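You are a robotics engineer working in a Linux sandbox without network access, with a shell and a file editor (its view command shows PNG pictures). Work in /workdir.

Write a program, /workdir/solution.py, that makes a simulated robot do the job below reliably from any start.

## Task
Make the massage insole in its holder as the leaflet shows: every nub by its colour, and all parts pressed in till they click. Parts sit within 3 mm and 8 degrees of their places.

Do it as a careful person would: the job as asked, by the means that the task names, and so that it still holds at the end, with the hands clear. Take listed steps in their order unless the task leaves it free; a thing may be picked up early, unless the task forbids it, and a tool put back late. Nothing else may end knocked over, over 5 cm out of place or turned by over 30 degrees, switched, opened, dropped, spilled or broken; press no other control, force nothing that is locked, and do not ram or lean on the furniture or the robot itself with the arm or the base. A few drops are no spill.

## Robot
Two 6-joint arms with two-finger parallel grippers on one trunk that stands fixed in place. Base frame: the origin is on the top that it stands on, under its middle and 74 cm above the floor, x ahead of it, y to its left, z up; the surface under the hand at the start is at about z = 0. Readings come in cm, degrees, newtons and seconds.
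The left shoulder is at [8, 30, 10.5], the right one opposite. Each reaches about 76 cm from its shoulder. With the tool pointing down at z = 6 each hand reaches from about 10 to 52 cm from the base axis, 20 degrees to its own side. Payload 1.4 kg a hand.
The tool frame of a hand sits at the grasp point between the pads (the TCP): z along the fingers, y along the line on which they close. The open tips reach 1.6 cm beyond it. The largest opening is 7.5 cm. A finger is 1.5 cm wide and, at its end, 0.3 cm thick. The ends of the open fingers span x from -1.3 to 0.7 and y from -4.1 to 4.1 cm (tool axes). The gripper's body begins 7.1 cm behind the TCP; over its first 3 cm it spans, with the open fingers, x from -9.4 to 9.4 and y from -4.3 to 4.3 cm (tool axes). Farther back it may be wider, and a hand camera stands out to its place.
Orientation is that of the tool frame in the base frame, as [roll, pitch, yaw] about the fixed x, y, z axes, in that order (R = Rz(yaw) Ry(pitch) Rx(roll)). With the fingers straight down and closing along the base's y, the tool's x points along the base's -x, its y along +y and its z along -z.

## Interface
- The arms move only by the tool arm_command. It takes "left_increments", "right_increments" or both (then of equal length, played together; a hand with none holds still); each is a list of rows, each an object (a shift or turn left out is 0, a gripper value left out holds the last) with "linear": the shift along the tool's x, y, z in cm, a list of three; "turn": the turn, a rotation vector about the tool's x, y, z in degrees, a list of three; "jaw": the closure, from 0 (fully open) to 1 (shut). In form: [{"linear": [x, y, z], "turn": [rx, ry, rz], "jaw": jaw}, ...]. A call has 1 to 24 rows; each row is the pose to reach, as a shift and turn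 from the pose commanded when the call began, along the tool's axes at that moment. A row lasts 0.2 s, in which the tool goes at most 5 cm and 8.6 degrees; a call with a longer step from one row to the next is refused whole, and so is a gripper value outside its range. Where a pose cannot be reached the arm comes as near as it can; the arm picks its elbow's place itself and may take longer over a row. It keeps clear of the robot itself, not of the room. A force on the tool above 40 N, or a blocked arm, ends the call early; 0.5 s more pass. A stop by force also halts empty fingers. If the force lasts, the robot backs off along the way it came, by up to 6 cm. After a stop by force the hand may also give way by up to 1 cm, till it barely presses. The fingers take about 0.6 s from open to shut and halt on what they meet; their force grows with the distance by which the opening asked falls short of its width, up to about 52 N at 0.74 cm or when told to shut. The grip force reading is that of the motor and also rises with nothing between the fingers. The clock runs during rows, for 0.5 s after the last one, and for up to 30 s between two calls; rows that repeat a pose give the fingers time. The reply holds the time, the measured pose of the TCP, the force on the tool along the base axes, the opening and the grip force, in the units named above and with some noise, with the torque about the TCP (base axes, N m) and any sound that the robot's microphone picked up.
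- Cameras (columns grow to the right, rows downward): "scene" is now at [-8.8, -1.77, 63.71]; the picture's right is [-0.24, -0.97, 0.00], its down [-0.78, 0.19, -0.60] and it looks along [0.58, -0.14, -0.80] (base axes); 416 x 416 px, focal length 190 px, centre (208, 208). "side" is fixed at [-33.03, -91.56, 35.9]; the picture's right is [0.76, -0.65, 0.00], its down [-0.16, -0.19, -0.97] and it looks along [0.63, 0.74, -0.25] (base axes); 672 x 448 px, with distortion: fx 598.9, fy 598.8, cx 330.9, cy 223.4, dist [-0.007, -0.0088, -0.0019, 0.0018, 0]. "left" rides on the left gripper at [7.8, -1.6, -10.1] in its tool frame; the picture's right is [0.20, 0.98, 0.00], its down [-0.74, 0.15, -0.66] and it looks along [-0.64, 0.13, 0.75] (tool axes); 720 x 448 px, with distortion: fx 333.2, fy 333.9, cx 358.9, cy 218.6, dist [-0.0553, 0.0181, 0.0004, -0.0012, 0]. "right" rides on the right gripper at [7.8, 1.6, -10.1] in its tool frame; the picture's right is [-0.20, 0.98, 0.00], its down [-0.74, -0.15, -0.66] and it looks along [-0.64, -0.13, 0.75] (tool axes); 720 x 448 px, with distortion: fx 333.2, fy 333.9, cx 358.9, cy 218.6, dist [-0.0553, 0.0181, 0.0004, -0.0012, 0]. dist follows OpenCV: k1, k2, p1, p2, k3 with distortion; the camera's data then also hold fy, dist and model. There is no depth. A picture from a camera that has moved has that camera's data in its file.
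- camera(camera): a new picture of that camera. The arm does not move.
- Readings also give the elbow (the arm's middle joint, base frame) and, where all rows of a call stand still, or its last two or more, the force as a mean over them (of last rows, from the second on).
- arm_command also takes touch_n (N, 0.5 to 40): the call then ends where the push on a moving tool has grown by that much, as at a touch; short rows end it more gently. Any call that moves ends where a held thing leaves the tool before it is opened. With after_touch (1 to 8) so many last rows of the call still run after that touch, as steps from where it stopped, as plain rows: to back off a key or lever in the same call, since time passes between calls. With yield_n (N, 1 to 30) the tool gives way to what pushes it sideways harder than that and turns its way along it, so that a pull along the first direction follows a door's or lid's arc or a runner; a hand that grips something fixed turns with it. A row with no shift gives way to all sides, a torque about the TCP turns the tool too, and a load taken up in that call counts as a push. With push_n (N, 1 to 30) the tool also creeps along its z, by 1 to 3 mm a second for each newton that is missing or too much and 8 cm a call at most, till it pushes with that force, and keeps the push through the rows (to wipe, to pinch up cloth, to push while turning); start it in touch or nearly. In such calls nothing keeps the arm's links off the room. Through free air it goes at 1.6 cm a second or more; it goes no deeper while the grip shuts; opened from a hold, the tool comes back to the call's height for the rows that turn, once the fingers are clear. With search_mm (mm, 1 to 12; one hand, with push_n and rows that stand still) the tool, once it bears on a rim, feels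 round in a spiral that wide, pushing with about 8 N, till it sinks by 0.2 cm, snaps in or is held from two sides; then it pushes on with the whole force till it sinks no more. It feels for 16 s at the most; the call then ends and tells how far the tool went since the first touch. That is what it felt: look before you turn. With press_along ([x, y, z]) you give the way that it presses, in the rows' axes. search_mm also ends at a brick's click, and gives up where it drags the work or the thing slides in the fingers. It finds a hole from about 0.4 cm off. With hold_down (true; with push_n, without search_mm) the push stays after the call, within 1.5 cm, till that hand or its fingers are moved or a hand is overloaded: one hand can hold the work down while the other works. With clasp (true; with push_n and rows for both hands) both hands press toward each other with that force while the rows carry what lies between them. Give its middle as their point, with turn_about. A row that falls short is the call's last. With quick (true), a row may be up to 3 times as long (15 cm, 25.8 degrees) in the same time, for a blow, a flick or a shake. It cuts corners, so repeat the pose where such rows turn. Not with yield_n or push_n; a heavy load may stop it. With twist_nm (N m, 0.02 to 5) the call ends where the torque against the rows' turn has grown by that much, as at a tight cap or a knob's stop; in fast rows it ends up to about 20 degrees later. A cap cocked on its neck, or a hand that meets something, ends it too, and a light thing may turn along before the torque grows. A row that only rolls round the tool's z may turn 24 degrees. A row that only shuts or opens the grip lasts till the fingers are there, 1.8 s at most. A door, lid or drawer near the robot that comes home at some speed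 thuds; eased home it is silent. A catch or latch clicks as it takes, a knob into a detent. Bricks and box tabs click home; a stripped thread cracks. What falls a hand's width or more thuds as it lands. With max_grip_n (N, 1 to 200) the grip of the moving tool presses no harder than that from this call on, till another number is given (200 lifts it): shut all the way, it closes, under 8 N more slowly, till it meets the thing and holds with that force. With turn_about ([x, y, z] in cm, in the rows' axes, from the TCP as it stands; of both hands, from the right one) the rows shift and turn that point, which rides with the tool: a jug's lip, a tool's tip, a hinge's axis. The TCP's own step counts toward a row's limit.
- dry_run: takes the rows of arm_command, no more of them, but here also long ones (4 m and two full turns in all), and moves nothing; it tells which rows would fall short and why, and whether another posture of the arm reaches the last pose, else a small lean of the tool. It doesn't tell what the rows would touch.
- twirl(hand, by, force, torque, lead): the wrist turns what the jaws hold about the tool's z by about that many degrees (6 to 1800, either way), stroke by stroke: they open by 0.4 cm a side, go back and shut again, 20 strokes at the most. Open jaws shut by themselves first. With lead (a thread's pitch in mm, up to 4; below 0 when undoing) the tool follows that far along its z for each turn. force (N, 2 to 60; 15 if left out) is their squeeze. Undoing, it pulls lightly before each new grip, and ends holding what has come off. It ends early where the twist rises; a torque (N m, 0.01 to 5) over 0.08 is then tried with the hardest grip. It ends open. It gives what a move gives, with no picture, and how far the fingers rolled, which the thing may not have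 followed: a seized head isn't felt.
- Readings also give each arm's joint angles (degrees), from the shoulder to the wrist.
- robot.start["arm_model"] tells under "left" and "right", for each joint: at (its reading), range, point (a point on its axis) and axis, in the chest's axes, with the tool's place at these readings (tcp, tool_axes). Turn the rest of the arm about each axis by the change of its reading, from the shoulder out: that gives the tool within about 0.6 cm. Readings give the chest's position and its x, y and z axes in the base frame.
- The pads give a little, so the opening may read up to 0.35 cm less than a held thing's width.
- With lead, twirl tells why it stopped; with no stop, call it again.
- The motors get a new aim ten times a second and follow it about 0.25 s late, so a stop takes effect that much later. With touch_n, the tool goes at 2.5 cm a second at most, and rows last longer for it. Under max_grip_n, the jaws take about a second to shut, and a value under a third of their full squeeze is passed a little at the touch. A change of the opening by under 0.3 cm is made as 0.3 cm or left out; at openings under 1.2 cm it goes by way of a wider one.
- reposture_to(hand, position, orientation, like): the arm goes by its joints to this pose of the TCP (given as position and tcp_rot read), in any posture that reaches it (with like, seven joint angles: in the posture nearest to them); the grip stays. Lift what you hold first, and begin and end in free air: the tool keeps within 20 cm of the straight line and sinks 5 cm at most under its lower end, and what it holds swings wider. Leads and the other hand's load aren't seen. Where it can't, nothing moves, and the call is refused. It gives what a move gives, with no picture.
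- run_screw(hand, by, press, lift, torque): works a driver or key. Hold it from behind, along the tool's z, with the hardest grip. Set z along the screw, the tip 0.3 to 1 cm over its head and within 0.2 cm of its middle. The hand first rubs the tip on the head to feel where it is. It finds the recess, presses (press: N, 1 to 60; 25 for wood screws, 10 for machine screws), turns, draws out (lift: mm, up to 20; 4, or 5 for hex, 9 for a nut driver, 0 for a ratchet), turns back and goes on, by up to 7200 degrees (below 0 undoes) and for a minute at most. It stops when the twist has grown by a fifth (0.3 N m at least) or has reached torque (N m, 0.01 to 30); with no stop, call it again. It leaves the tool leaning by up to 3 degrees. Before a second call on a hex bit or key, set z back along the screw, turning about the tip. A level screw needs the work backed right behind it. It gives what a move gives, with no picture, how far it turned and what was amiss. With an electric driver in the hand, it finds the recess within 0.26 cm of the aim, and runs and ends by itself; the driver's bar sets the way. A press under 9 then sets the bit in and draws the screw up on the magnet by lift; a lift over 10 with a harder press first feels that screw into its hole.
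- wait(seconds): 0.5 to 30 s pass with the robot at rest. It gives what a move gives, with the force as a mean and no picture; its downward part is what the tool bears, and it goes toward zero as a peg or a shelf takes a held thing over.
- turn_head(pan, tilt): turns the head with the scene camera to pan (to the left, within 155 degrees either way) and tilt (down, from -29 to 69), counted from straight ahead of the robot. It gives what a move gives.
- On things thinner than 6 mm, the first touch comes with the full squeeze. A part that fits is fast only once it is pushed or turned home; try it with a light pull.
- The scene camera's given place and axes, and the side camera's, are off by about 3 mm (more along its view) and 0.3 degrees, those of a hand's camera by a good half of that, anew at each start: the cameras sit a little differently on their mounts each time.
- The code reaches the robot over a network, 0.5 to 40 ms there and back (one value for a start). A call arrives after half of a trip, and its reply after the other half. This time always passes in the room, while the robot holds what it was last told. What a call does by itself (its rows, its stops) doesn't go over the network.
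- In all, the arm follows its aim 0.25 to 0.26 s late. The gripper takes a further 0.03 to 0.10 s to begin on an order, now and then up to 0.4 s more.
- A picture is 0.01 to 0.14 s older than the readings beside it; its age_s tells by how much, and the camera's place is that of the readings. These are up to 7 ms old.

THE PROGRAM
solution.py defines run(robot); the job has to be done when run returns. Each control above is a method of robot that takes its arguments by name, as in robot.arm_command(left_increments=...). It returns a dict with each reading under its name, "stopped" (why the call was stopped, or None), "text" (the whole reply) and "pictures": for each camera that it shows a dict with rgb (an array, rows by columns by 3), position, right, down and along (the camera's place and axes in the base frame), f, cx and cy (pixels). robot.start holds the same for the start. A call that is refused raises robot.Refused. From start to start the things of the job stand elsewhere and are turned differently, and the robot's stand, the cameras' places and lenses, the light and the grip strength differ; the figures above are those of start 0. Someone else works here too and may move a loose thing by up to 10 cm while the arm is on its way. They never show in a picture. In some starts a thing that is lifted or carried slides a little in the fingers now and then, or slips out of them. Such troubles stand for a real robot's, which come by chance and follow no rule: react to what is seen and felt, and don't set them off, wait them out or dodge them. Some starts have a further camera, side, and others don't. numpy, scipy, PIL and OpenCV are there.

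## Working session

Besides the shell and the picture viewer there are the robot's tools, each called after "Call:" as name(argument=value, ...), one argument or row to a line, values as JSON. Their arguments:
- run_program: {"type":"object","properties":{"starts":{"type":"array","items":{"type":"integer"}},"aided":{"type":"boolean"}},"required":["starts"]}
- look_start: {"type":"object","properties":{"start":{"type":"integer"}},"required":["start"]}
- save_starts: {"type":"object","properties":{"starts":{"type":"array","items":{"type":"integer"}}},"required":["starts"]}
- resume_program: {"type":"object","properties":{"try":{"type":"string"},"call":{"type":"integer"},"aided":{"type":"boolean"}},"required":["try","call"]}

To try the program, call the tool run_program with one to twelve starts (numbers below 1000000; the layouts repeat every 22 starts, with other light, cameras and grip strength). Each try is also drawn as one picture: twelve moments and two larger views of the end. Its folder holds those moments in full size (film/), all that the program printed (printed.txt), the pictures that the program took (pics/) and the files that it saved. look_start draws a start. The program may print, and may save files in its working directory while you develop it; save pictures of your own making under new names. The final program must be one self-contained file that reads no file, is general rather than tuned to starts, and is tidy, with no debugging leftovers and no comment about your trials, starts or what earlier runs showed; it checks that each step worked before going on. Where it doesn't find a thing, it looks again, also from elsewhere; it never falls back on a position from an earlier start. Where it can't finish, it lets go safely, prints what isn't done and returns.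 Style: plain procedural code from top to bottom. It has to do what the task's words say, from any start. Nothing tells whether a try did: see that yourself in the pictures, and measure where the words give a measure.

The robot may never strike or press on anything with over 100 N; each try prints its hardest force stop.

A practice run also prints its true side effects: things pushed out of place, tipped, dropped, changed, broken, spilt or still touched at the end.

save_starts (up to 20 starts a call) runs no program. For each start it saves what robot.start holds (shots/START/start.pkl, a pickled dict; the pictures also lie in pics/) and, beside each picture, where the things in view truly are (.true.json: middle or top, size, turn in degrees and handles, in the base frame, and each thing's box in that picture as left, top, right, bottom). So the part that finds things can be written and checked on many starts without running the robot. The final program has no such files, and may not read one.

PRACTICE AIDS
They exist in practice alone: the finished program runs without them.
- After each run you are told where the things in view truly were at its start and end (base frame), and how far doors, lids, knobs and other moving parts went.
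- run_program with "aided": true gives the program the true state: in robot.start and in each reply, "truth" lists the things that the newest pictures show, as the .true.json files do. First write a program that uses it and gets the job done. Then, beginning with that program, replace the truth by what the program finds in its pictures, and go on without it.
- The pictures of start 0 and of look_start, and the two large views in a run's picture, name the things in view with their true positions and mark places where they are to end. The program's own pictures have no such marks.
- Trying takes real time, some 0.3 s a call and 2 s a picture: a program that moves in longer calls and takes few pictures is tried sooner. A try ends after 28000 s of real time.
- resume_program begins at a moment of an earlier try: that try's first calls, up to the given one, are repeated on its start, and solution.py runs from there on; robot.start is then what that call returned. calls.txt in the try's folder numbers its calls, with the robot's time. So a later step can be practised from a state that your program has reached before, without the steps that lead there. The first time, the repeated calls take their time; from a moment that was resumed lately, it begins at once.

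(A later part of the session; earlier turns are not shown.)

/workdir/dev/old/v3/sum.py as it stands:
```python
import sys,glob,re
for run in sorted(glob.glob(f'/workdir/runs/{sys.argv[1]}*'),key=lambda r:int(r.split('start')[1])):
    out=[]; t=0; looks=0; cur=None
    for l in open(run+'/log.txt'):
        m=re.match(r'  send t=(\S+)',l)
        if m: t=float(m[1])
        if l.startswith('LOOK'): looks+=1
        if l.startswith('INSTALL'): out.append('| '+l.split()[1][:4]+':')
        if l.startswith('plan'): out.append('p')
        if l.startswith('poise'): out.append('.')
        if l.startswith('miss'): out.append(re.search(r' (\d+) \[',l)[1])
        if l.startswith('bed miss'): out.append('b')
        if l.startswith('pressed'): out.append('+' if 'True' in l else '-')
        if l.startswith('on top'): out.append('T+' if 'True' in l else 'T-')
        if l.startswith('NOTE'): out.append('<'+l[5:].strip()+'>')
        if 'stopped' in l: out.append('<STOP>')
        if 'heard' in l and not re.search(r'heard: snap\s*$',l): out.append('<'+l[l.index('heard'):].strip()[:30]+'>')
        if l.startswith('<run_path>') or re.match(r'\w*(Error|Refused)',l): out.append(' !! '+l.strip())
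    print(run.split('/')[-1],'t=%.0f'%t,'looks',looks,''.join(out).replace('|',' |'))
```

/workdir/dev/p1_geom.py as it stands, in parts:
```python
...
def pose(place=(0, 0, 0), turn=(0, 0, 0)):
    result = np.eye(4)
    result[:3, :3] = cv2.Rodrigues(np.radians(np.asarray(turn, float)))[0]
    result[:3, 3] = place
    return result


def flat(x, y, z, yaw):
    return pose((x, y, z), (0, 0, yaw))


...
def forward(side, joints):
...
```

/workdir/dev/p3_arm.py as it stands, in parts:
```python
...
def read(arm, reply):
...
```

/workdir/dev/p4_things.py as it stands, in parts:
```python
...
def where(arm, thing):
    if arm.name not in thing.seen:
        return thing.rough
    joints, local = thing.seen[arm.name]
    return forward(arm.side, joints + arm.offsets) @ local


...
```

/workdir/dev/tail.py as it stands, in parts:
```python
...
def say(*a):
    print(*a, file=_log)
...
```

Call:
run_program(
  starts=[44,45,46,47,48,49,50,51,52,53,54,55],
)

```text
start 44: the program ran to its end; ended at 451 s after 323 calls; force stops 0; side effects: none; picture: runs/025_start44/film.png
truly, at the start (base frame, cm): insole holder middle [31.5, -19.1, 1.5], turned -87.0 degrees; moulded footbed middle [30.6, 7.5, 2.1], turned -93.0 degrees; heel cushion middle [24.3, 20.7, 1.9], turned -93.0 degrees; arch support middle [36.3, 20.0, 2.1], turned -93.0 degrees; black massage nub middle [26.2, -33.5, 2.1], turned -89.0 degrees; yellow massage nub middle [38.2, -33.4, 2.1], turned -89.0 degrees; blue massage nub middle [20.2, -33.6, 2.1], turned -89.0 degrees; black massage nub middle [32.3, -39.4, 2.1], turned -89.0 degrees; yellow massage nub middle [26.3, -39.5, 2.1], turned -89.0 degrees; yellow massage nub middle [20.3, -39.6, 2.1], turned -89.0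 degrees; blue massage nub middle [32.3, -45.4, 2.1], turned -89.0 degrees; blue massage nub middle [26.3, -45.5, 2.1], turned -89.0 degrees; black massage nub middle [20.3, -45.6, 2.1], turned -89.0 degrees; black massage nub middle [32.2, -33.4, 2.1], turned -89.0 degrees; footbed board middle [30.9, 13.3, 0.9], turned -93.0 degrees; work t-shirt middle [30.2, 48.2, 4.8], its own corners (two of the hem, then the upper outer ends) [[31.1, 38.8, 0.8], [28.3, 49.2, 0.6], [43.1, 40.1, 1.6], [24.3, 41.3, 0.5]], the middle of its top edge [33.5, 59.2, 0.8], 12% lying open
truly, at the end (base frame, cm): insole holder middle [31.5, -19.1, 1.5], turned -87.0 degrees; moulded footbed middle [31.6, -20.0, 2.4], turned -87.0 degrees; heel cushion middle [21.7, -19.4, 2.9], turned -89.0 degrees; arch support middle [29.1, -20.0, 3.1], turned -88.0 degrees; black massage nub middle [39.4, -19.4, 3.1], turned -86.0 degrees; yellow massage nub middle [42.1, -20.7, 3.1], turned -72.0 degrees; blue massage nub middle [35.9, -22.8, 3.1], turned -132.0 degrees; black massage nub middle [33.4, -20.0, 3.1], turned -42.0 degrees; yellow massage nub middle [39.0, -22.5, 3.1], turned -41.0 degrees; yellow massage nub middle [35.8, -16.9, 3.1], turned -70.0 degrees; blue massage nub middle [38.9, -16.5, 3.1], turned -27.0 degrees; blue massage nub middle [36.4, -19.9, 3.1], turned -41.0 degrees; black massage nub middle [25.2, -19.5, 3.1], turned -12.0 degrees; black massage nub middle [42.1, -17.6, 3.1], turned -72.0 degrees; work t-shirt middle [30.2, 48.2, 4.8], its own corners (two of the hem, then the upper outer ends) [[31.1, 38.8, 0.8], [28.3, 49.2, 0.6], [43.1, 40.1, 1.6], [24.3, 41.3, 0.5]], the middle of its top edge [33.5, 59.2, 0.8], 12% lying open; laundry tub middle [32.5, 49.0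, 4.3], turned 0.0 degrees

start 45: the program ran to its end; ended at 455 s after 306 calls; force stops 0; side effects: none; picture: runs/025_start45/film.png
truly, at the start (base frame, cm): insole holder middle [32.0, 7.7, 1.5], turned -94.0 degrees; moulded footbed middle [31.8, 26.6, 2.1], turned -88.0 degrees; heel cushion middle [24.2, 39.2, 1.9], turned -88.0 degrees; arch support middle [36.2, 39.6, 2.1], turned -88.0 degrees; black massage nub middle [27.9, -15.5, 2.1], turned -92.0 degrees; yellow massage nub middle [39.9, -16.0, 2.1], turned -92.0 degrees; blue massage nub middle [21.9, -15.3, 2.1], turned -92.0 degrees; black massage nub middle [33.7, -21.7, 2.1], turned -92.0 degrees; yellow massage nub middle [27.7, -21.5, 2.1], turned -92.0 degrees; yellow massage nub middle [21.7, -21.3, 2.1], turned -92.0 degrees; blue massage nub middle [33.5, -27.7, 2.1], turned -92.0 degrees; blue massage nub middle [27.5, -27.5, 2.1], turned -92.0 degrees; black massage nub middle [21.5, -27.3, 2.1], turned -92.0 degrees; black massage nub middle [33.9, -15.7, 2.1], turned -92.0 degrees; footbed board middle [31.5, 32.4, 0.9], turned -88.0 degrees; nub board middle [30.6, -23.1, 0.9], turned -92.0 degrees
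truly, at the end (base frame, cm): insole holder middle [32.0, 7.7, 1.5], turned -94.0 degrees; moulded footbed middle [31.9, 6.9, 2.4], turned -94.0 degrees; heel cushion middle [22.2, 8.6, 2.9], turned -99.0 degrees; arch support middle [29.5, 7.2, 3.1], turned -94.0 degrees; black massage nub middle [33.7, 6.5, 3.1], turned -48.0 degrees; yellow massage nub middle [42.2, 4.8, 3.1], turned -79.0 degrees; blue massage nub middle [35.8, 3.5, 3.1], turned -49.0 degrees; black massage nub middle [25.6, 8.1, 3.1], turned -33.0 degrees; yellow massage nub middle [39.0, 3.4, 3.1], turned -78.0 degrees; yellow massage nub middle [36.5, 9.3, 3.1], turned -20.0 degrees; blue massage nub middle [39.7, 9.4, 3.1], turned -34.0 degrees; blue massage nub middle [36.7, 6.3, 3.1], turned -153.0 degrees; black massage nub middle [42.7, 7.8, 3.1], turned -4.0 degrees; black massage nub middle [39.7, 6.4, 3.1], turned -79.0 degrees; work t-shirt middle [30.2, 68.2, 4.8], its own corners (two of the hem, then the upper outer ends) [[31.1, 58.8, 0.8], [28.3, 69.2, 0.6], [43.1, 60.1, 1.6], [24.3, 61.3, 0.5]], the middle of its top edge [33.5, 79.2, 0.8], 12% lying open; laundry tub middle [32.5, 69.0, 4.3], turned 0.0 degrees

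start 46: the program ran to its end; ended at 472 s after 318 calls; force stops 0; side effects: none; picture: runs/025_start46/film.png
truly, at the start (base frame, cm): insole holder middle [36.6, 5.3, 1.5], turned -96.0 degrees; moulded footbed middle [36.1, 23.8, 2.1], turned -96.0 degrees; heel cushion middle [30.5, 37.3, 1.9], turned -96.0 degrees; arch support middle [42.4, 36.0, 2.1], turned -96.0 degrees; black massage nub middle [32.2, -13.8, 2.1], turned -100.0 degrees; yellow massage nub middle [44.0, -15.8, 2.1], turned -100.0 degrees; blue massage nub middle [26.3, -12.8, 2.1], turned -100.0 degrees; black massage nub middle [37.1, -20.7, 2.1], turned -100.0 degrees; yellow massage nub middle [31.2, -19.7, 2.1], turned -100.0 degrees; yellow massage nub middle [25.3, -18.7, 2.1], turned -100.0 degrees; blue massage nub middle [36.1, -26.6, 2.1], turned -100.0 degrees; blue massage nub middle [30.2, -25.6, 2.1], turned -100.0 degrees; black massage nub middle [24.2, -24.6, 2.1], turned -100.0 degrees; black massage nub middle [38.1, -14.8, 2.1], turned -100.0 degrees; footbed board middle [36.7, 29.6, 0.9], turned -96.0 degrees; nub board middle [33.9, -21.7, 0.9], turned -100.0 degrees
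truly, at the end (base frame, cm): insole holder middle [36.6, 5.3, 1.5], turned -96.0 degrees; moulded footbed middle [36.4, 4.5, 2.4], turned -96.0 degrees; heel cushion middle [26.7, 6.5, 2.9], turned -120.0 degrees; arch support middle [34.0, 4.8, 3.1], turned -96.0 degrees; black massage nub middle [38.2, 4.1, 3.1], turned -65.0 degrees; yellow massage nub middle [46.7, 2.1, 3.1], turned -79.0 degrees; blue massage nub middle [40.2, 0.9, 3.1], turned -30.0 degrees; black massage nub middle [30.2, 5.9, 3.1], turned -51.0 degrees; yellow massage nub middle [43.4, 0.8, 3.1], turned -80.0 degrees; yellow massage nub middle [41.0, 6.8, 3.1], turned -50.0 degrees; blue massage nub middle [44.2, 6.8, 3.1], turned -65.0 degrees; blue massage nub middle [41.2, 3.8, 3.1], turned -170.0 degrees; black massage nub middle [47.2, 5.1, 3.1], turned -36.0 degrees; black massage nub middle [44.2, 3.8, 3.1], turned -81.0 degrees; work t-shirt middle [35.2, 68.2, 4.8], its own corners (two of the hem, then the upper outer ends) [[36.1, 58.8, 0.8], [33.3, 69.2, 0.6], [48.1, 60.1, 1.6], [29.3, 61.3, 0.5]], the middle of its top edge [38.5, 79.2, 0.8], 12% lying open; laundry tub middle [37.5, 69.0, 4.3], turned 0.0 degrees

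start 47: the program ran to its end; ended at 486 s after 323 calls; force stops 0; side effects: none; picture: runs/025_start47/film.png
truly, at the start (base frame, cm): insole holder middle [30.6, 5.7, 1.5], turned -91.0 degrees; moulded footbed middle [31.9, 25.9, 2.1], turned -92.0 degrees; heel cushion middle [25.3, 38.9, 1.9], turned -92.0 degrees; arch support middle [37.3, 38.5, 2.1], turned -92.0 degrees; black massage nub middle [27.7, -13.5, 2.1], turned -91.0 degrees; yellow massage nub middle [39.7, -13.7, 2.1], turned -91.0 degrees; blue massage nub middle [21.7, -13.4, 2.1], turned -91.0 degrees; black massage nub middle [33.5, -19.6, 2.1], turned -91.0 degrees; yellow massage nub middle [27.5, -19.5, 2.1], turned -91.0 degrees; yellow massage nub middle [21.5, -19.4, 2.1], turned -91.0 degrees; blue massage nub middle [33.4, -25.6, 2.1], turned -91.0 degrees; blue massage nub middle [27.4, -25.5, 2.1], turned -91.0 degrees; black massage nub middle [21.4, -25.4, 2.1], turned -91.0 degrees; black massage nub middle [33.7, -13.6, 2.1], turned -91.0 degrees; footbed board middle [32.1, 31.7, 0.9], turned -92.0 degrees; nub board middle [30.5, -21.1, 0.9], turned -91.0 degrees
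truly, at the end (base frame, cm): insole holder middle [30.6, 5.7, 1.5], turned -91.0 degrees; moulded footbed middle [30.5, 4.8, 2.4], turned -91.0 degrees; heel cushion middle [20.7, 6.0, 2.9], turned -100.0 degrees; arch support middle [28.1, 5.0, 3.1], turned -91.0 degrees; black massage nub middle [38.4, 4.8, 3.1], turned 178.0 degrees; yellow massage nub middle [40.9, 3.4, 3.1], turned -75.0 degrees; blue massage nub middle [34.6, 1.6, 3.1], turned -90.0 degrees; black massage nub middle [32.4, 4.6, 3.1], turned -46.0 degrees; yellow massage nub middle [37.8, 1.8, 3.1], turned -70.0 degrees; yellow massage nub middle [34.9, 7.5, 3.1], turned -165.0 degrees; blue massage nub middle [38.1, 7.8, 3.1], turned -59.0 degrees; blue massage nub middle [35.4, 4.6, 3.1], turned 30.0 degrees; black massage nub middle [24.2, 5.7, 3.1], turned -1.0 degrees; black massage nub middle [41.2, 6.4, 3.1], turned -62.0 degrees; work t-shirt middle [30.2, 68.2, 4.8], its own corners (two of the hem, then the upper outer ends) [[31.1, 58.8, 0.8], [28.3, 69.2, 0.6], [43.1, 60.1, 1.6], [24.3, 61.3, 0.5]], the middle of its top edge [33.5, 79.2, 0.8], 12% lying open; laundry tub middle [32.5, 69.0, 4.3], turned 0.0 degrees

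start 48: the program ran to its end; ended at 441 s after 297 calls; force stops 0; side effects: none; picture: runs/025_start48/film.png
truly, at the start (base frame, cm): insole holder middle [32.1, 7.8, 1.5], turned -84.0 degrees; moulded footbed middle [31.7, 27.6, 2.1], turned -90.0 degrees; arch support middle [36.7, 40.4, 2.1], turned -90.0 degrees; black massage nub middle [28.3, -13.9, 2.1], turned -92.0 degrees; yellow massage nub middle [40.3, -14.3, 2.1], turned -92.0 degrees; blue massage nub middle [22.3, -13.7, 2.1], turned -92.0 degrees; black massage nub middle [34.1, -20.1, 2.1], turned -92.0 degrees; yellow massage nub middle [28.1, -19.9, 2.1], turned -92.0 degrees; yellow massage nub middle [22.1, -19.7, 2.1], turned -92.0 degrees; blue massage nub middle [33.9, -26.1, 2.1], turned -92.0 degrees; blue massage nub middle [27.9, -25.9, 2.1], turned -92.0 degrees; black massage nub middle [21.9, -25.7, 2.1], turned -92.0 degrees; black massage nub middle [34.3, -14.1, 2.1], turned -92.0 degrees; footbed board middle [31.7, 33.4, 0.9], turned -90.0 degrees; nub board middle [31.0, -21.5, 0.9], turned -92.0 degrees; massage insole leaflet middle [58.5, 8.3, 13.3], turned -89.0 degrees
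truly, at the end (base frame, cm): insole holder middle [32.1, 7.8, 1.5], turned -84.0 degrees; moulded footbed middle [32.2, 7.0, 2.4], turned -84.0 degrees; heel cushion middle [22.3, 7.0, 2.9], turned -101.0 degrees; arch support middle [29.7, 6.8, 3.1], turned -84.0 degrees; black massage nub middle [34.0, 7.0, 3.1], turned -84.0 degrees; yellow massage nub middle [42.7, 6.8, 3.1], turned -66.0 degrees; blue massage nub middle [36.6, 4.3, 3.1], turned -159.0 degrees; black massage nub middle [25.8, 7.1, 3.1], turned -38.0 degrees; yellow massage nub middle [39.8, 4.8, 3.1], turned 171.0 degrees; yellow massage nub middle [36.2, 10.2, 3.1], turned -38.0 degrees; blue massage nub middle [39.4, 10.8, 3.1], turned -53.0 degrees; blue massage nub middle [37.0, 7.3, 3.1], turned -158.0 degrees; black massage nub middle [42.6, 9.8, 3.1], turned -11.0 degrees; black massage nub middle [40.0, 7.9, 3.1], turned -69.0 degrees; work t-shirt middle [30.2, 68.2, 4.8], its own corners (two of the hem, then the upper outer ends) [[31.1, 58.8, 0.8], [28.3, 69.2, 0.6], [43.1, 60.1, 1.6], [24.3, 61.3, 0.5]], the middle of its top edge [33.5, 79.2, 0.8], 12% lying open; laundry tub middle [32.5, 69.0, 4.3], turned 0.0 degrees

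start 49: the program ran to its end; ended at 528 s after 347 calls; force stops 0; side effects: none; picture: runs/025_start49/film.png
truly, at the start (base frame, cm): insole holder middle [32.2, 11.7, 1.5], turned -85.0 degrees; moulded footbed middle [31.1, 27.7, 2.1], turned -90.0 degrees; heel cushion middle [24.0, 40.5, 1.9], turned -90.0 degrees; arch support middle [36.0, 40.5, 2.1], turned -90.0 degrees; black massage nub middle [28.2, -13.2, 2.1], turned -92.0 degrees; yellow massage nub middle [40.2, -13.7, 2.1], turned -92.0 degrees; blue massage nub middle [22.2, -13.0, 2.1], turned -92.0 degrees; black massage nub middle [34.0, -19.5, 2.1], turned -92.0 degrees; yellow massage nub middle [28.0, -19.2, 2.1], turned -92.0 degrees; yellow massage nub middle [22.0, -19.0, 2.1], turned -92.0 degrees; blue massage nub middle [33.7, -25.5, 2.1], turned -92.0 degrees; blue massage nub middle [27.7, -25.2, 2.1], turned -92.0 degrees; black massage nub middle [21.7, -25.0, 2.1], turned -92.0 degrees; black massage nub middle [34.2, -13.5, 2.1], turned -92.0 degrees; footbed board middle [31.0, 33.5, 0.9], turned -90.0 degrees; nub board middle [30.9, -20.8, 0.9], turned -92.0 degrees
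truly, at the end (base frame, cm): insole holder middle [32.2, 11.7, 1.5], turned -85.0 degrees; moulded footbed middle [32.2, 10.8, 2.4], turned -86.0 degrees; heel cushion middle [22.3, 11.1, 2.9], turned -87.0 degrees; arch support middle [29.7, 10.8, 3.1], turned -85.0 degrees; black massage nub middle [40.0, 11.5, 3.1], turned -161.0 degrees; yellow massage nub middle [42.7, 10.4, 3.1], turned -70.0 degrees; blue massage nub middle [36.5, 8.0, 3.1], turned 4.0 degrees; black massage nub middle [25.8, 11.1, 3.1], turned -55.0 degrees; yellow massage nub middle [39.7, 8.5, 3.1], turned -70.0 degrees; yellow massage nub middle [36.3, 14.0, 3.1], turned -40.0 degrees; blue massage nub middle [39.5, 14.5, 3.1], turned -55.0 degrees; blue massage nub middle [37.0, 11.0, 3.1], turned -27.0 degrees; black massage nub middle [34.0, 10.8, 3.1], turned 20.0 degrees; black massage nub middle [42.7, 13.4, 3.1], turned -55.0 degrees; work t-shirt middle [30.2, 68.2, 4.8], its own corners (two of the hem, then the upper outer ends) [[31.1, 58.8, 0.8], [28.3, 69.2, 0.6], [43.1, 60.1, 1.6], [24.3, 61.3, 0.5]], the middle of its top edge [33.5, 79.2, 0.8], 12% lying open; laundry tub middle [32.5, 69.0, 4.3], turned 0.0 degrees

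start 50: the program ran to its end; ended at 430 s after 295 calls; force stops 0; side effects: none; picture: runs/025_start50/film.png
truly, at the start (base frame, cm): insole holder middle [32.3, -18.7, 1.5], turned -90.0 degrees; moulded footbed middle [32.8, 6.1, 2.1], turned -89.0 degrees; heel cushion middle [25.5, 18.8, 1.9], turned -89.0 degrees; arch support middle [37.5, 19.0, 2.1], turned -89.0 degrees; black massage nub middle [27.1, -33.4, 2.1], turned -93.0 degrees; yellow massage nub middle [39.1, -33.9, 2.1], turned -93.0 degrees; blue massage nub middle [21.1, -33.1, 2.1], turned -93.0 degrees; black massage nub middle [32.8, -39.6, 2.1], turned -93.0 degrees; yellow massage nub middle [26.8, -39.4, 2.1], turned -93.0 degrees; yellow massage nub middle [20.8, -39.1, 2.1], turned -93.0 degrees; blue massage nub middle [32.6, -45.6, 2.1], turned -93.0 degrees; blue massage nub middle [26.6, -45.4, 2.1], turned -93.0 degrees; black massage nub middle [20.6, -45.1, 2.1], turned -93.0 degrees; black massage nub middle [33.1, -33.6, 2.1], turned -93.0 degrees; footbed board middle [32.7, 11.9, 0.9], turned -89.0 degrees; work t-shirt middle [30.2, 48.2, 4.8], its own corners (two of the hem, then the upper outer ends) [[31.1, 38.8, 0.8], [28.3, 49.2, 0.6], [43.1, 40.1, 1.6], [24.3, 41.3, 0.5]], the middle of its top edge [33.5, 59.2, 0.8], 12% lying open
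truly, at the end (base frame, cm): insole holder middle [32.3, -18.7, 1.5], turned -90.0 degrees; moulded footbed middle [32.3, -19.5, 2.4], turned -89.0 degrees; heel cushion middle [22.4, -18.6, 2.9], turned -95.0 degrees; arch support middle [29.8, -19.4, 3.1], turned -91.0 degrees; black massage nub middle [40.1, -19.3, 3.1], turned -74.0 degrees; yellow massage nub middle [42.7, -20.6, 3.1], turned -75.0 degrees; blue massage nub middle [36.4, -22.6, 3.1], turned -30.0 degrees; black massage nub middle [34.1, -19.7, 3.1], turned -60.0 degrees; yellow massage nub middle [39.6, -22.3, 3.1], turned -59.0 degrees; yellow massage nub middle [36.6, -16.7, 3.1], turned -14.0 degrees; blue massage nub middle [39.8, -16.3, 3.1], turned -29.0 degrees; blue massage nub middle [37.1, -19.6, 3.1], turned -45.0 degrees; black massage nub middle [25.9, -18.8, 3.1], turned -14.0 degrees; black massage nub middle [42.9, -17.6, 3.1], turned -74.0 degrees; work t-shirt middle [30.2, 48.2, 4.8], its own corners (two of the hem, then the upper outer ends) [[31.1, 38.8, 0.8], [28.3, 49.2, 0.6], [43.1, 40.1, 1.6], [24.3, 41.3, 0.5]], the middle of its top edge [33.5, 59.2, 0.8], 12% lying open; laundry tub middle [32.5, 49.0, 4.3], turned 0.0 degrees

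start 51: the program ran to its end; ended at 457 s after 315 calls; force stops 0; side effects: none; picture: runs/025_start51/film.png
truly, at the start (base frame, cm): insole holder middle [32.8, -18.7, 1.5], turned -87.0 degrees; moulded footbed middle [29.9, 6.7, 2.1], turned -94.0 degrees; heel cushion middle [23.8, 20.0, 1.9], turned -94.0 degrees; arch support middle [35.8, 19.2, 2.1], turned -94.0 degrees; black massage nub middle [25.0, -35.8, 2.1], turned -84.0 degrees; yellow massage nub middle [36.9, -34.6, 2.1], turned -84.0 degrees; blue massage nub middle [19.0, -36.4, 2.1], turned -84.0 degrees; black massage nub middle [31.6, -41.2, 2.1], turned -84.0 degrees; yellow massage nub middle [25.6, -41.8, 2.1], turned -84.0 degrees; yellow massage nub middle [19.6, -42.4, 2.1], turned -84.0 degrees; blue massage nub middle [32.2, -47.1, 2.1], turned -84.0 degrees; blue massage nub middle [26.2, -47.7, 2.1], turned -84.0 degrees; black massage nub middle [20.2, -48.3, 2.1], turned -84.0 degrees; black massage nub middle [31.0, -35.2, 2.1], turned -84.0 degrees; nub board middle [28.7, -42.9, 0.9], turned -84.0 degrees; work t-shirt middle [30.2, 48.2, 4.8], its own corners (two of the hem, then the upper outer ends) [[31.1, 38.8, 0.8], [28.3, 49.2, 0.6], [43.1, 40.1, 1.6], [24.3, 41.3, 0.5]], the middle of its top edge [33.5, 59.2, 0.8], 12% lying open
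truly, at the end (base frame, cm): insole holder middle [32.8, -18.7, 1.5], turned -87.0 degrees; moulded footbed middle [32.8, -19.5, 2.4], turned -86.0 degrees; heel cushion middle [22.9, -19.1, 2.9], turned -104.0 degrees; arch support middle [30.4, -19.5, 3.1], turned -87.0 degrees; black massage nub middle [40.6, -18.9, 3.1], turned -57.0 degrees; yellow massage nub middle [43.3, -20.1, 3.1], turned -57.0 degrees; blue massage nub middle [37.2, -22.3, 3.1], turned 19.0 degrees; black massage nub middle [34.7, -19.6, 3.1], turned -41.0 degrees; yellow massage nub middle [40.3, -21.9, 3.1], turned -42.0 degrees; yellow massage nub middle [37.0, -16.4, 3.1], turned 4.0 degrees; blue massage nub middle [40.1, -15.9, 3.1], turned -41.0 degrees; blue massage nub middle [37.7, -19.3, 3.1], turned -26.0 degrees; black massage nub middle [26.4, -19.1, 3.1], turned -11.0 degrees; black massage nub middle [43.3, -17.0, 3.1], turned -57.0 degrees; work t-shirt middle [30.2, 48.2, 4.8], its own corners (two of the hem, then the upper outer ends) [[31.1, 38.8, 0.8], [28.3, 49.2, 0.6], [43.1, 40.1, 1.6], [24.3, 41.3, 0.5]], the middle of its top edge [33.5, 59.2, 0.8], 12% lying open; laundry tub middle [32.5, 49.0, 4.3], turned 0.0 degrees

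start 52: the program ran to its end; ended at 466 s after 321 calls; force stops 0; side effects: none; picture: runs/025_start52/film.png
truly, at the start (base frame, cm): insole holder middle [32.8, 8.7, 1.5], turned -94.0 degrees; moulded footbed middle [31.6, 27.0, 2.1], turned -88.0 degrees; heel cushion middle [24.0, 39.6, 1.9], turned -88.0 degrees; arch support middle [36.0, 40.0, 2.1], turned -88.0 degrees; black massage nub middle [27.7, -13.1, 2.1], turned -92.0 degrees; yellow massage nub middle [39.7, -13.5, 2.1], turned -92.0 degrees; blue massage nub middle [21.7, -12.9, 2.1], turned -92.0 degrees; black massage nub middle [33.5, -19.3, 2.1], turned -92.0 degrees; yellow massage nub middle [27.5, -19.1, 2.1], turned -92.0 degrees; yellow massage nub middle [21.5, -18.9, 2.1], turned -92.0 degrees; blue massage nub middle [33.3, -25.3, 2.1], turned -92.0 degrees; black massage nub middle [33.7, -13.3, 2.1], turned -92.0 degrees; footbed board middle [31.3, 32.8, 0.9], turned -88.0 degrees; nub board middle [30.5, -20.7, 0.9], turned -92.0 degrees; massage insole leaflet middle [59.5, 4.4, 13.3], turned -90.0 degrees; work t-shirt middle [30.2, 68.2, 4.8], its own corners (two of the hem, then the upper outer ends) [[31.1, 58.8, 0.8], [28.3, 69.2, 0.6], [43.1, 60.1, 1.6], [24.3, 61.3, 0.5]], the middle of its top edge [33.5, 79.2, 0.8], 12% lying open
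truly, at the end (base frame, cm): insole holder middle [32.8, 8.7, 1.5], turned -94.0 degrees; moulded footbed middle [32.6, 7.8, 2.4], turned -94.0 degrees; heel cushion middle [22.9, 9.5, 2.9], turned -102.0 degrees; arch support middle [30.2, 8.1, 3.1], turned -94.0 degrees; black massage nub middle [40.5, 7.4, 3.1], turned -154.0 degrees; yellow massage nub middle [43.0, 5.8, 3.1], turned -79.0 degrees; blue massage nub middle [36.5, 4.4, 3.1], turned -79.0 degrees; black massage nub middle [26.3, 9.0, 3.1], turned -64.0 degrees; yellow massage nub middle [39.8, 4.4, 3.1], turned -78.0 degrees; yellow massage nub middle [37.2, 10.3, 3.1], turned -34.0 degrees; black massage nub middle [43.4, 8.8, 3.1], turned -64.0 degrees; work t-shirt middle [30.2, 68.2, 4.8], its own corners (two of the hem, then the upper outer ends) [[31.1, 58.8, 0.8], [28.3, 69.2, 0.6], [43.1, 60.1, 1.6], [24.3, 61.3, 0.5]], the middle of its top edge [33.5, 79.2, 0.8], 12% lying open; laundry tub middle [32.5, 69.0, 4.3], turned 0.0 degrees; footbed board middle [31.3, 32.8, 0.9], turned -88.0 degrees; nub board middle [30.4, -20.7, 0.9], turned -92.0 degrees

start 53: the program ran to its end; ended at 442 s after 297 calls; force stops 0; side effects: none; picture: runs/025_start53/film.png
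truly, at the start (base frame, cm): insole holder middle [31.8, 7.9, 1.5], turned -89.0 degrees; moulded footbed middle [30.8, 24.1, 2.1], turned -94.0 degrees; heel cushion middle [24.6, 37.3, 1.9], turned -94.0 degrees; arch support middle [36.6, 36.5, 2.1], turned -94.0 degrees; yellow massage nub middle [39.4, -12.8, 2.1], turned -88.0 degrees; blue massage nub middle [21.4, -13.4, 2.1], turned -88.0 degrees; black massage nub middle [33.6, -19.0, 2.1], turned -88.0 degrees; yellow massage nub middle [27.6, -19.2, 2.1], turned -88.0 degrees; yellow massage nub middle [21.6, -19.4, 2.1], turned -88.0 degrees; blue massage nub middle [33.8, -25.0, 2.1], turned -88.0 degrees; blue massage nub middle [27.8, -25.2, 2.1], turned -88.0 degrees; black massage nub middle [21.8, -25.4, 2.1], turned -88.0 degrees; black massage nub middle [33.4, -13.0, 2.1], turned -88.0 degrees; footbed board middle [31.1, 29.9, 0.9], turned -94.0 degrees; nub board middle [30.7, -20.6, 0.9], turned -88.0 degrees; massage insole leaflet middle [59.5, 6.3, 13.3], turned -91.0 degrees
truly, at the end (base frame, cm): insole holder middle [31.8, 7.9, 1.5], turned -89.0 degrees; moulded footbed middle [31.7, 7.0, 2.4], turned -90.0 degrees; heel cushion middle [21.9, 8.0, 2.9], turned -117.0 degrees; arch support middle [29.3, 7.1, 3.1], turned -89.0 degrees; yellow massage nub middle [42.2, 5.8, 3.1], turned -74.0 degrees; blue massage nub middle [35.9, 3.9, 3.1], turned -90.0 degrees; black massage nub middle [25.4, 7.8, 3.1], turned -44.0 degrees; yellow massage nub middle [39.1, 4.1, 3.1], turned 16.0 degrees; yellow massage nub middle [36.1, 9.8, 3.1], turned -17.0 degrees; blue massage nub middle [39.3, 10.2, 3.1], turned -60.0 degrees; blue massage nub middle [36.6, 6.9, 3.1], turned -148.0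 degrees; black massage nub middle [42.4, 8.8, 3.1], turned -14.0 degrees; black massage nub middle [39.6, 7.2, 3.1], turned -74.0 degrees; work t-shirt middle [30.2, 68.2, 4.8], its own corners (two of the hem, then the upper outer ends) [[31.1, 58.8, 0.8], [28.3, 69.2, 0.6], [43.1, 60.1, 1.6], [24.3, 61.3, 0.5]], the middle of its top edge [33.5, 79.2, 0.8], 12% lying open; laundry tub middle [32.5, 69.0, 4.3], turned 0.0 degrees; footbed board middle [31.1, 29.8, 0.9], turned -94.0 degrees

start 54: the program ran to its end; ended at 439 s after 307 calls; force stops 0; side effects: none; picture: runs/025_start54/film.png
truly, at the start (base frame, cm): insole holder middle [30.9, -19.0, 1.5], turned -92.0 degrees; moulded footbed middle [31.3, 7.2, 2.1], turned -89.0 degrees; heel cushion middle [23.9, 19.8, 1.9], turned -89.0 degrees; arch support middle [35.9, 20.1, 2.1], turned -89.0 degrees; black massage nub middle [28.0, -34.0, 2.1], turned -90.0 degrees; yellow massage nub middle [40.0, -34.0, 2.1], turned -90.0 degrees; blue massage nub middle [22.0, -34.0, 2.1], turned -90.0 degrees; black massage nub middle [34.0, -40.0, 2.1], turned -90.0 degrees; yellow massage nub middle [28.0, -40.0, 2.1], turned -90.0 degrees; yellow massage nub middle [22.0, -40.0, 2.1], turned -90.0 degrees; blue massage nub middle [34.0, -46.0, 2.1], turned -90.0 degrees; blue massage nub middle [28.0, -46.0, 2.1], turned -90.0 degrees; black massage nub middle [22.0, -46.0, 2.1], turned -90.0 degrees; black massage nub middle [34.0, -34.0, 2.1], turned -90.0 degrees; footbed board middle [31.1, 13.0, 0.9], turned -89.0 degrees; work t-shirt middle [30.2, 48.2, 4.8], its own corners (two of the hem, then the upper outer ends) [[31.1, 38.8, 0.8], [28.3, 49.2, 0.6], [43.1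, 40.1, 1.6], [24.3, 41.3, 0.5]], the middle of its top edge [33.5, 59.2, 0.8], 12% lying open
truly, at the end (base frame, cm): insole holder middle [30.9, -19.0, 1.5], turned -92.0 degrees; moulded footbed middle [30.9, -19.7, 2.4], turned -92.0 degrees; heel cushion middle [21.1, -18.4, 2.9], turned -102.0 degrees; arch support middle [28.5, -19.6, 3.1], turned -94.0 degrees; black massage nub middle [38.8, -19.8, 3.1], turned -63.0 degrees; yellow massage nub middle [41.3, -21.3, 3.1], turned -77.0 degrees; blue massage nub middle [35.0, -23.0, 3.1], turned -17.0 degrees; black massage nub middle [32.8, -20.0, 3.1], turned -48.0 degrees; yellow massage nub middle [38.2, -22.8, 3.1], turned -61.0 degrees; yellow massage nub middle [35.4, -17.1, 3.1], turned -1.0 degrees; blue massage nub middle [38.6, -16.8, 3.1], turned -32.0 degrees; blue massage nub middle [35.8, -20.0, 3.1], turned -47.0 degrees; black massage nub middle [24.6, -18.8, 3.1], turned -16.0 degrees; black massage nub middle [41.6, -18.3, 3.1], turned -76.0 degrees; work t-shirt middle [30.2, 48.2, 4.8], its own corners (two of the hem, then the upper outer ends) [[31.1, 38.8, 0.8], [28.3, 49.2, 0.6], [43.1, 40.1, 1.6], [24.3, 41.3, 0.5]], the middle of its top edge [33.5, 59.2, 0.8], 12% lying open; laundry tub middle [32.5, 49.0, 4.3], turned 0.0 degrees

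start 55: the program ran to its end; ended at 480 s after 321 calls; force stops 0; side effects: none; picture: runs/025_start55/film.png
truly, at the start (base frame, cm): insole holder middle [31.6, 8.7, 1.5], turned -92.0 degrees; moulded footbed middle [31.8, 26.5, 2.1], turned -91.0 degrees; heel cushion middle [25.0, 39.4, 1.9], turned -91.0 degrees; arch support middle [37.0, 39.2, 2.1], turned -91.0 degrees; black massage nub middle [24.9, -15.2, 2.1], turned -77.0 degrees; yellow massage nub middle [36.6, -12.6, 2.1], turned -77.0 degrees; blue massage nub middle [19.0, -16.5, 2.1], turned -77.0 degrees; black massage nub middle [32.0, -19.8, 2.1], turned -77.0 degrees; yellow massage nub middle [26.2, -21.1, 2.1], turned -77.0 degrees; yellow massage nub middle [20.3, -22.4, 2.1], turned -77.0 degrees; blue massage nub middle [33.3, -25.6, 2.1], turned -77.0 degrees; blue massage nub middle [27.5, -26.9, 2.1], turned -77.0 degrees; black massage nub middle [21.6, -28.2, 2.1], turned -77.0 degrees; black massage nub middle [30.7, -13.9, 2.1], turned -77.0 degrees; footbed board middle [31.9, 32.3, 0.9], turned -91.0 degrees; nub board middle [29.4, -21.9, 0.9], turned -77.0 degrees
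truly, at the end (base frame, cm): insole holder middle [31.6, 8.7, 1.5], turned -92.0 degrees; moulded footbed middle [31.6, 7.9, 2.4], turned -93.0 degrees; heel cushion middle [21.8, 9.4, 2.9], turned -98.0 degrees; arch support middle [29.2, 8.1, 3.1], turned -92.0 degrees; black massage nub middle [39.4, 7.7, 3.1], turned -152.0 degrees; yellow massage nub middle [42.0, 6.2, 3.1], turned -61.0 degrees; blue massage nub middle [35.6, 4.6, 3.1], turned -137.0 degrees; black massage nub middle [33.4, 7.6, 3.1], turned -139.0 degrees; yellow massage nub middle [38.8, 4.7, 3.1], turned -167.0 degrees; yellow massage nub middle [36.1, 10.5, 3.1], turned -1.0 degrees; blue massage nub middle [39.3, 10.7, 3.1], turned -47.0 degrees; blue massage nub middle [36.4, 7.5, 3.1], turned -19.0 degrees; black massage nub middle [25.3, 9.0, 3.1], turned -4.0 degrees; black massage nub middle [42.3, 9.2, 3.1], turned -40.0 degrees; work t-shirt middle [30.2, 68.2, 4.8], its own corners (two of the hem, then the upper outer ends) [[31.1, 58.8, 0.8], [28.3, 69.2, 0.6], [43.1, 60.1, 1.6], [24.3, 61.3, 0.5]], the middle of its top edge [33.5, 79.2, 0.8], 12% lying open; laundry tub middle [32.5, 69.0, 4.3], turned 0.0 degrees
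```

```bash
cd /workdir/dev; python3 sum.py 025 | sed 's/<lost in hand>/h/g; s/<slid[^>]*>/~/g'; cat ../runs/025*/printed.txt
```

```text
025_start44 t=451 looks 70 pppb....b[0.03 0.24 0.36] | blac:pp0...1+ | heel:ppp0....1...2+ | arch:pp0...1+ | blac:pp00.1+ | blac:pp0...1....2+ | blac:p0...1+ | blue:pp0....1+ | blue:p0....1+ | blue:p<moved nub board [1.96 2.67]>p0...1+ | yell:pp0....1+ | yell:pp0.1+ | yell:pp0....1+
025_start45 t=455 looks 66 pppb....b.b.b[0.38 0.23 0.23] | blac:ppp0....1+ | heel:pp0...1+ | arch:pp0.1+ | blac:p0....1...2+ | blac:p0....1....2+ | blac:p0....~1+ | blue:p0...1+ | blue:p0...h1+ | blue:p0..1+ | yell:p0.h1+ | yell:p0....1.h2+ | yell:p0....1....h2+
025_start46 t=472 looks 67 pppb....~b....b[0.1  0.25 0.22] | blac:ppp0....1+ | heel:pp0.1+ | arch:pp0....1.2+ | blac:p0...1+ | blac:p0....1....2+ | blac:p0....1+ | blue:p0..1+ | blue:p0...h1+ | blue:p0...1..2+ | yell:p0...h1+ | yell:p0.h1+ | yell:p0....1....2...3....h4+
025_start47 t=486 looks 66 pppb..b...b[0.16 0.3  0.22] | blac:ppp0..1+ | heel:pp0...1+ | arch:pp0..1.2+ | blac:p0...1+ | blac:pp0...~1..2+ | blac:p0.1+ | blue:p0....1+ | blue:p0....1..h2+ | blue:p0..1+ | yell:p0....1....2+ | yell:p0....h1+ | yell:p0....1+
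025_start48 t=441 looks 64 pppb...b.b..b.b[0.34 0.33 0.16] | blac:ppp0...1+ | heel:pp0...1+ | arch:pp0..1+ | blac:p0....1+ | blac:p0.1+ | blac:p0...1+ | blue:p0..1+ | blue:p0....h1+ | blue:p0....1....2+ | yell:p0...h1+ | yell:p0..1+ | yell:p0....h1+
025_start49 t=528 looks 69 ppp~b....b.b[0.16 0.19 0.21] | blac:ppp0...1+ | heel:pp0....1+ | arch:pp0....1+ | blac:pp0..1...2+ | blac:p0....h1..2...3...4+ | blac:pp0...1+ | blue:p0....h1+ | blue:p0....1.h2+ | blue:p0....1+ | yell:pp0.h1+ | yell:p0....h1+ | yell:p0.h1+
025_start50 t=430 looks 65 pppb.b..b.b[0.18 0.28 0.26] | blac:pp0.1+ | heel:pp<moved footbed [-2.5  -1.82]>p<moved heel cushion [-3.56  0.63]>p0..1..2+ | arch:pp0...1+ | blac:pp0...1+ | blac:p0....1+ | blac:p0...1+ | blue:p0...1+ | blue:p0....1+ | blue:p0..1+ | yell:p0...1+ | yell:p0....1+ | yell:p0.1+
025_start51 t=456 looks 65 pppb....b.b.b..b..b....[0.38 0.19 0.38] | blac:pp0..1+ | heel:ppp0....1<heard: pop>-T+ | arch:pp0...h1+ | blac:p0...1+ | blac:p0..1+ | blac:p0....1+ | blue:p0..1+ | blue:p0..1+ | blue:p0....1+ | yell:p0....~1+ | yell:p0....1+ | yell:p~0..~1+
025_start52 t=466 looks 66 ppp~b.b.b[0.3  0.17 0.25] | blac:ppp0..1+ | heel:pp0....1+ | arch:pp0..1+ | blac:pp0..1+ | blac:p0....h1....2+ | blac:pp0.h1+ | blue:p0...h1+ | blue:p0..h1+ | blue:p0...1+ | yell:p0.h1+ | yell:p0....h1....2..h3+ | yell:p0...h1+
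025_start53 t=442 looks 61 pppb[0.07 0.27 0.22] | blac:ppp0....1+ | heel:pp0..1+ | arch:pp0.1+ | blac:p0...1+ | blac:p0....1+ | blac:p0..~1+ | blue:p0....1..2+ | blue:p0..h1+ | blue:p0....1+ | yell:p0.1+ | yell:p0....1....2+ | yell:p0...1+
025_start54 t=439 looks 65 pppb.b...b...b[0.22 0.22 0.35] | blac:pp0.1+ | heel:ppp0.1....2+ | arch:pp0....1+ | blac:p0..1+ | blac:p0..1+ | blac:p0...1+ | blue:p0...1+ | blue:p0..1+ | blue:pp0...1+ | yell:p0..1+ | yell:p0....1.2+ | yell:p0...~1+
025_start55 t=480 looks 65 pppb.b..b[0.15 0.14 0.36] | blac:ppp0..1+ | heel:pp0..1.2+ | arch:pp0...1+ | blac:p0....1+ | blac:pp0...1+ | blac:p~0....1+ | blue:p0..1+ | blue:ph0....h1+ | blue:p0..1+ | yell:p0...1....h2+ | yell:p0...1+ | yell:p0....1....h2+
```

View /workdir/runs/025_start52/film.png

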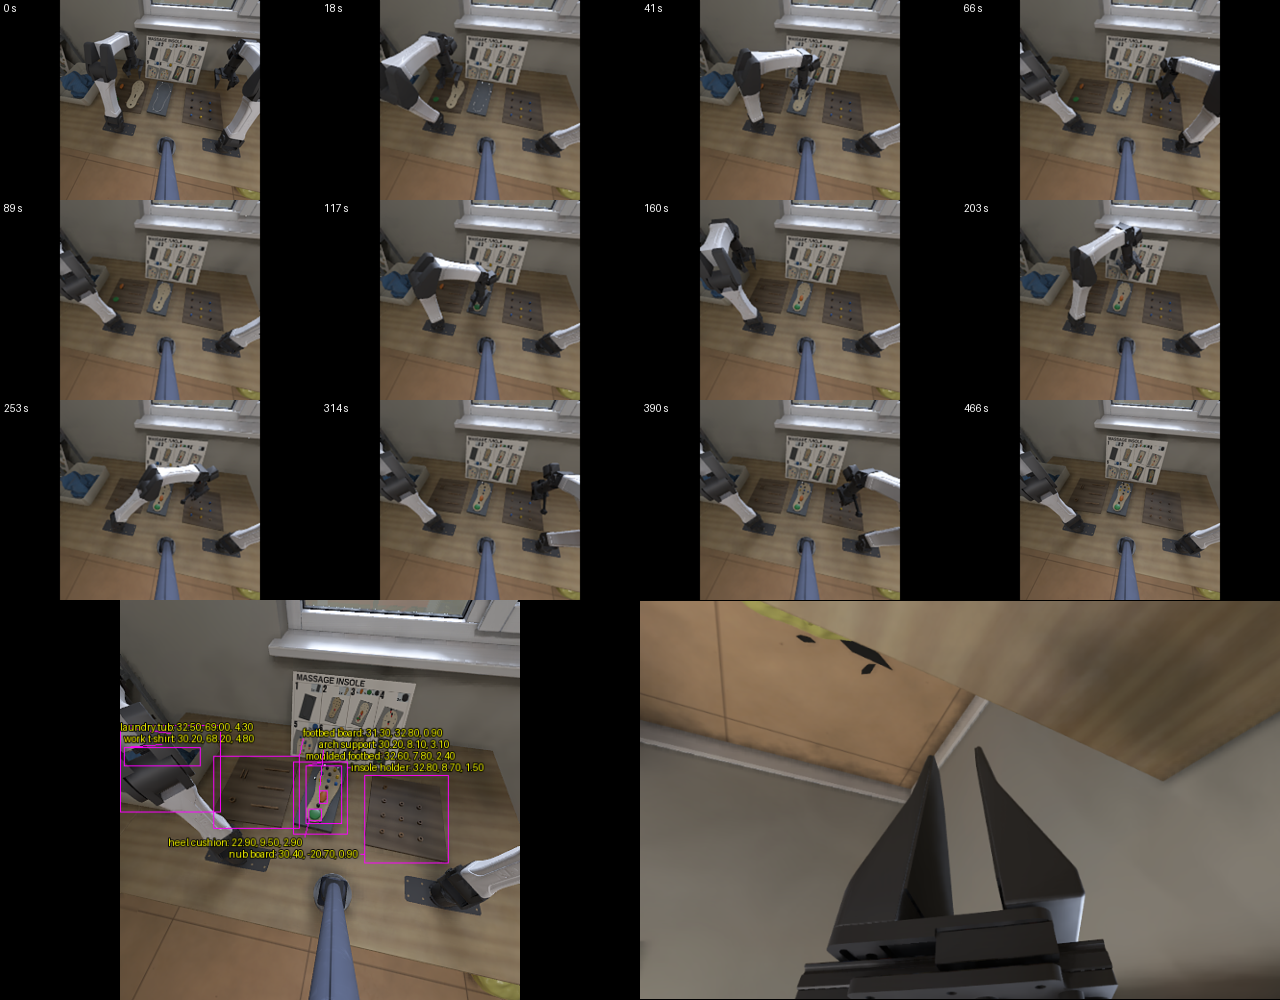

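```bash
cd /workdir/runs; grep -H "NOTE moved" */log.txt | cut -c1-100 | tail -30; cat ../dev/ex10.py
```

```text
018_start26/log.txt:NOTE moved heel cushion [-6.7  13.62]
018_start27/log.txt:NOTE moved heel cushion [-7.44 12.72]
018_start28/log.txt:NOTE moved footbed [-2.84 -1.98]
023_start35/log.txt:NOTE moved heel cushion [-6.7  12.54]
023_start36/log.txt:NOTE moved footbed [-1.59 -2.95]
023_start41/log.txt:NOTE moved footbed [ 4.47 -0.33]
023_start42/log.txt:NOTE moved footbed [-3.3 -0.1]
025_start44/log.txt:NOTE moved nub board [1.96 2.67]
025_start50/log.txt:NOTE moved footbed [-2.5  -1.82]
025_start50/log.txt:NOTE moved heel cushion [-3.56  0.63]


# staged drops
_insert, _dropped, _rng = insert, set(), [None]
_WHICH = range(1, 13)
def insert(work, grip, part):
    k = [p is part for p in work.parts].index(True)
    arm, robot = grip.arm, work.robot
    if _rng[0] is None: _rng[0] = np.random.default_rng(int(abs(robot.start['left_position'][0]) * 100) + 1)
    rng = _rng[0]
    if k in _dropped or k not in _WHICH:
        return _insert(work, grip, part)
    _dropped.add(k)
    goal = where(arm, work.bed) @ grip.seat @ np.linalg.inv(grip.held)
    arm.load = 0
    mode = rng.choice(['hover', 'transit', 'low'], p=[.3, .5, .2])
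    if mode == 'transit':
        drive(arm, raised(hand(arm), 8 - hand(arm)[2, 3]))
        frames = path(arm, hand(arm), raised(goal, 8 - goal[2, 3]), 3.2)
        cut = int(rng.integers(1, len(frames) - 1))
        back, rows = np.linalg.inv(forward(arm.side, arm.aim)), []
        for i, f in enumerate(frames[:cut + 2]):
            arm.aim = inverse(arm.side, f) - arm.offsets
            step = difference(back @ forward(arm.side, arm.aim), np.eye(4))
            rows.append({'linear': step[:3].tolist(), 'turn': step[3:].tolist()} | ({'jaw': jaw_for(arm.gap + .45)} if i >= cut else {}))
        read(arm, robot.arm_command(**{arm.name + '_increments': rows}))
    else:
        bring(work, arm, pose((*rng.normal(0, .2, 2), 2.3 if mode == 'hover' else 1.3)) @ goal)
        set_jaw(arm, arm.gap + .45)
    say('NOTE staged', mode)
    arm.aim, arm.synced = arm.joints, False
    raise Lost(hand(arm)[:3, 3])
```

```bash
cd /workdir/dev; cat > ex11.py <<'E'


# staged moves: the memory of a thing is displaced
_take, _mrng, _mdone = take, [None], set()
def _displace(work, thing, rng):
    a, d = rng.uniform(0, 2 * np.pi), rng.uniform(5, 10)
    c = pose(thing.rough[:3, 3])
    T = pose((d * np.cos(a), d * np.sin(a), 0)) @ c @ flat(0, 0, 0, rng.uniform(-15, 15)) @ np.linalg.inv(c)
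    for arm in work.arms:
        if arm.name in thing.seen:
            joints, local = thing.seen[arm.name]
            thing.seen[arm.name] = joints, np.linalg.inv(forward(arm.side, joints + arm.offsets)) @ T @ where(arm, thing)
    thing.rough = T @ thing.rough
    say('NOTE staged', thing.name, np.array([d * np.cos(a), d * np.sin(a)]))
def take(work, part):
    k = [p is part for p in work.parts].index(True)
    if _mrng[0] is None: _mrng[0] = np.random.default_rng(int(abs(work.robot.start['left_position'][0]) * 100) + 7)
    rng, first = _mrng[0], k not in _mdone
    _mdone.add(k)
    if first and (k in (0, 2, 3) or rng.random() < .4) and not part.loose:
        _displace(work, part.source, rng)
    grip = _take(work, part)
    if first and (k == 0 or rng.random() < .4):
        _displace(work, work.holder if k == 0 else work.bed, rng)
    return grip
E
cd ../runs; python3 - <<'E'
import glob,re
for f in sorted(glob.glob('02[345]*/log.txt')):
    L=open(f).read().split('\n')
    i=[k for k,l in enumerate(L) if l.startswith('held')][0]
    out=[]
    for l in L[i:]:
        if l.startswith('bed miss'): break
        m=re.match(r'  fit \d+ line n (\d+) share (\S+)',l)
        if m: out.append(m[1]+'/'+m[2])
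    print(f[:11],' '.join(out),end=' | ')
E
```

```text
023_start32 60/0.98 | 023_start33 67/1.00 | 023_start34 69/1.00 | 023_start35 64/0.98 | 023_start36 76/0.94 | 023_start37 77/0.99 | 023_start38 72/1.00 | 023_start39 60/0.98 | 023_start40 71/1.00 | 023_start41 67/0.99 | 023_start42 61/0.95 | 023_start43 67/0.99 | 024_start27 69/1.00 | 024_start30 84/1.00 | 024_start39 61/1.00 | 024_start41 67/0.99 | 024_start7/ 61/0.98 | 024_start8/ 72/1.00 | 025_start44 67/0.99 | 025_start45 66/1.00 | 025_start46 70/1.00 | 025_start47 67/1.00 | 025_start48 72/1.00 | 025_start49 70/1.00 | 025_start50 57/0.98 | 025_start51 73/1.00 | 025_start52 68/1.00 | 025_start53 66/1.00 | 025_start54 56/0.97 | 025_start55 69/1.00 | 
```

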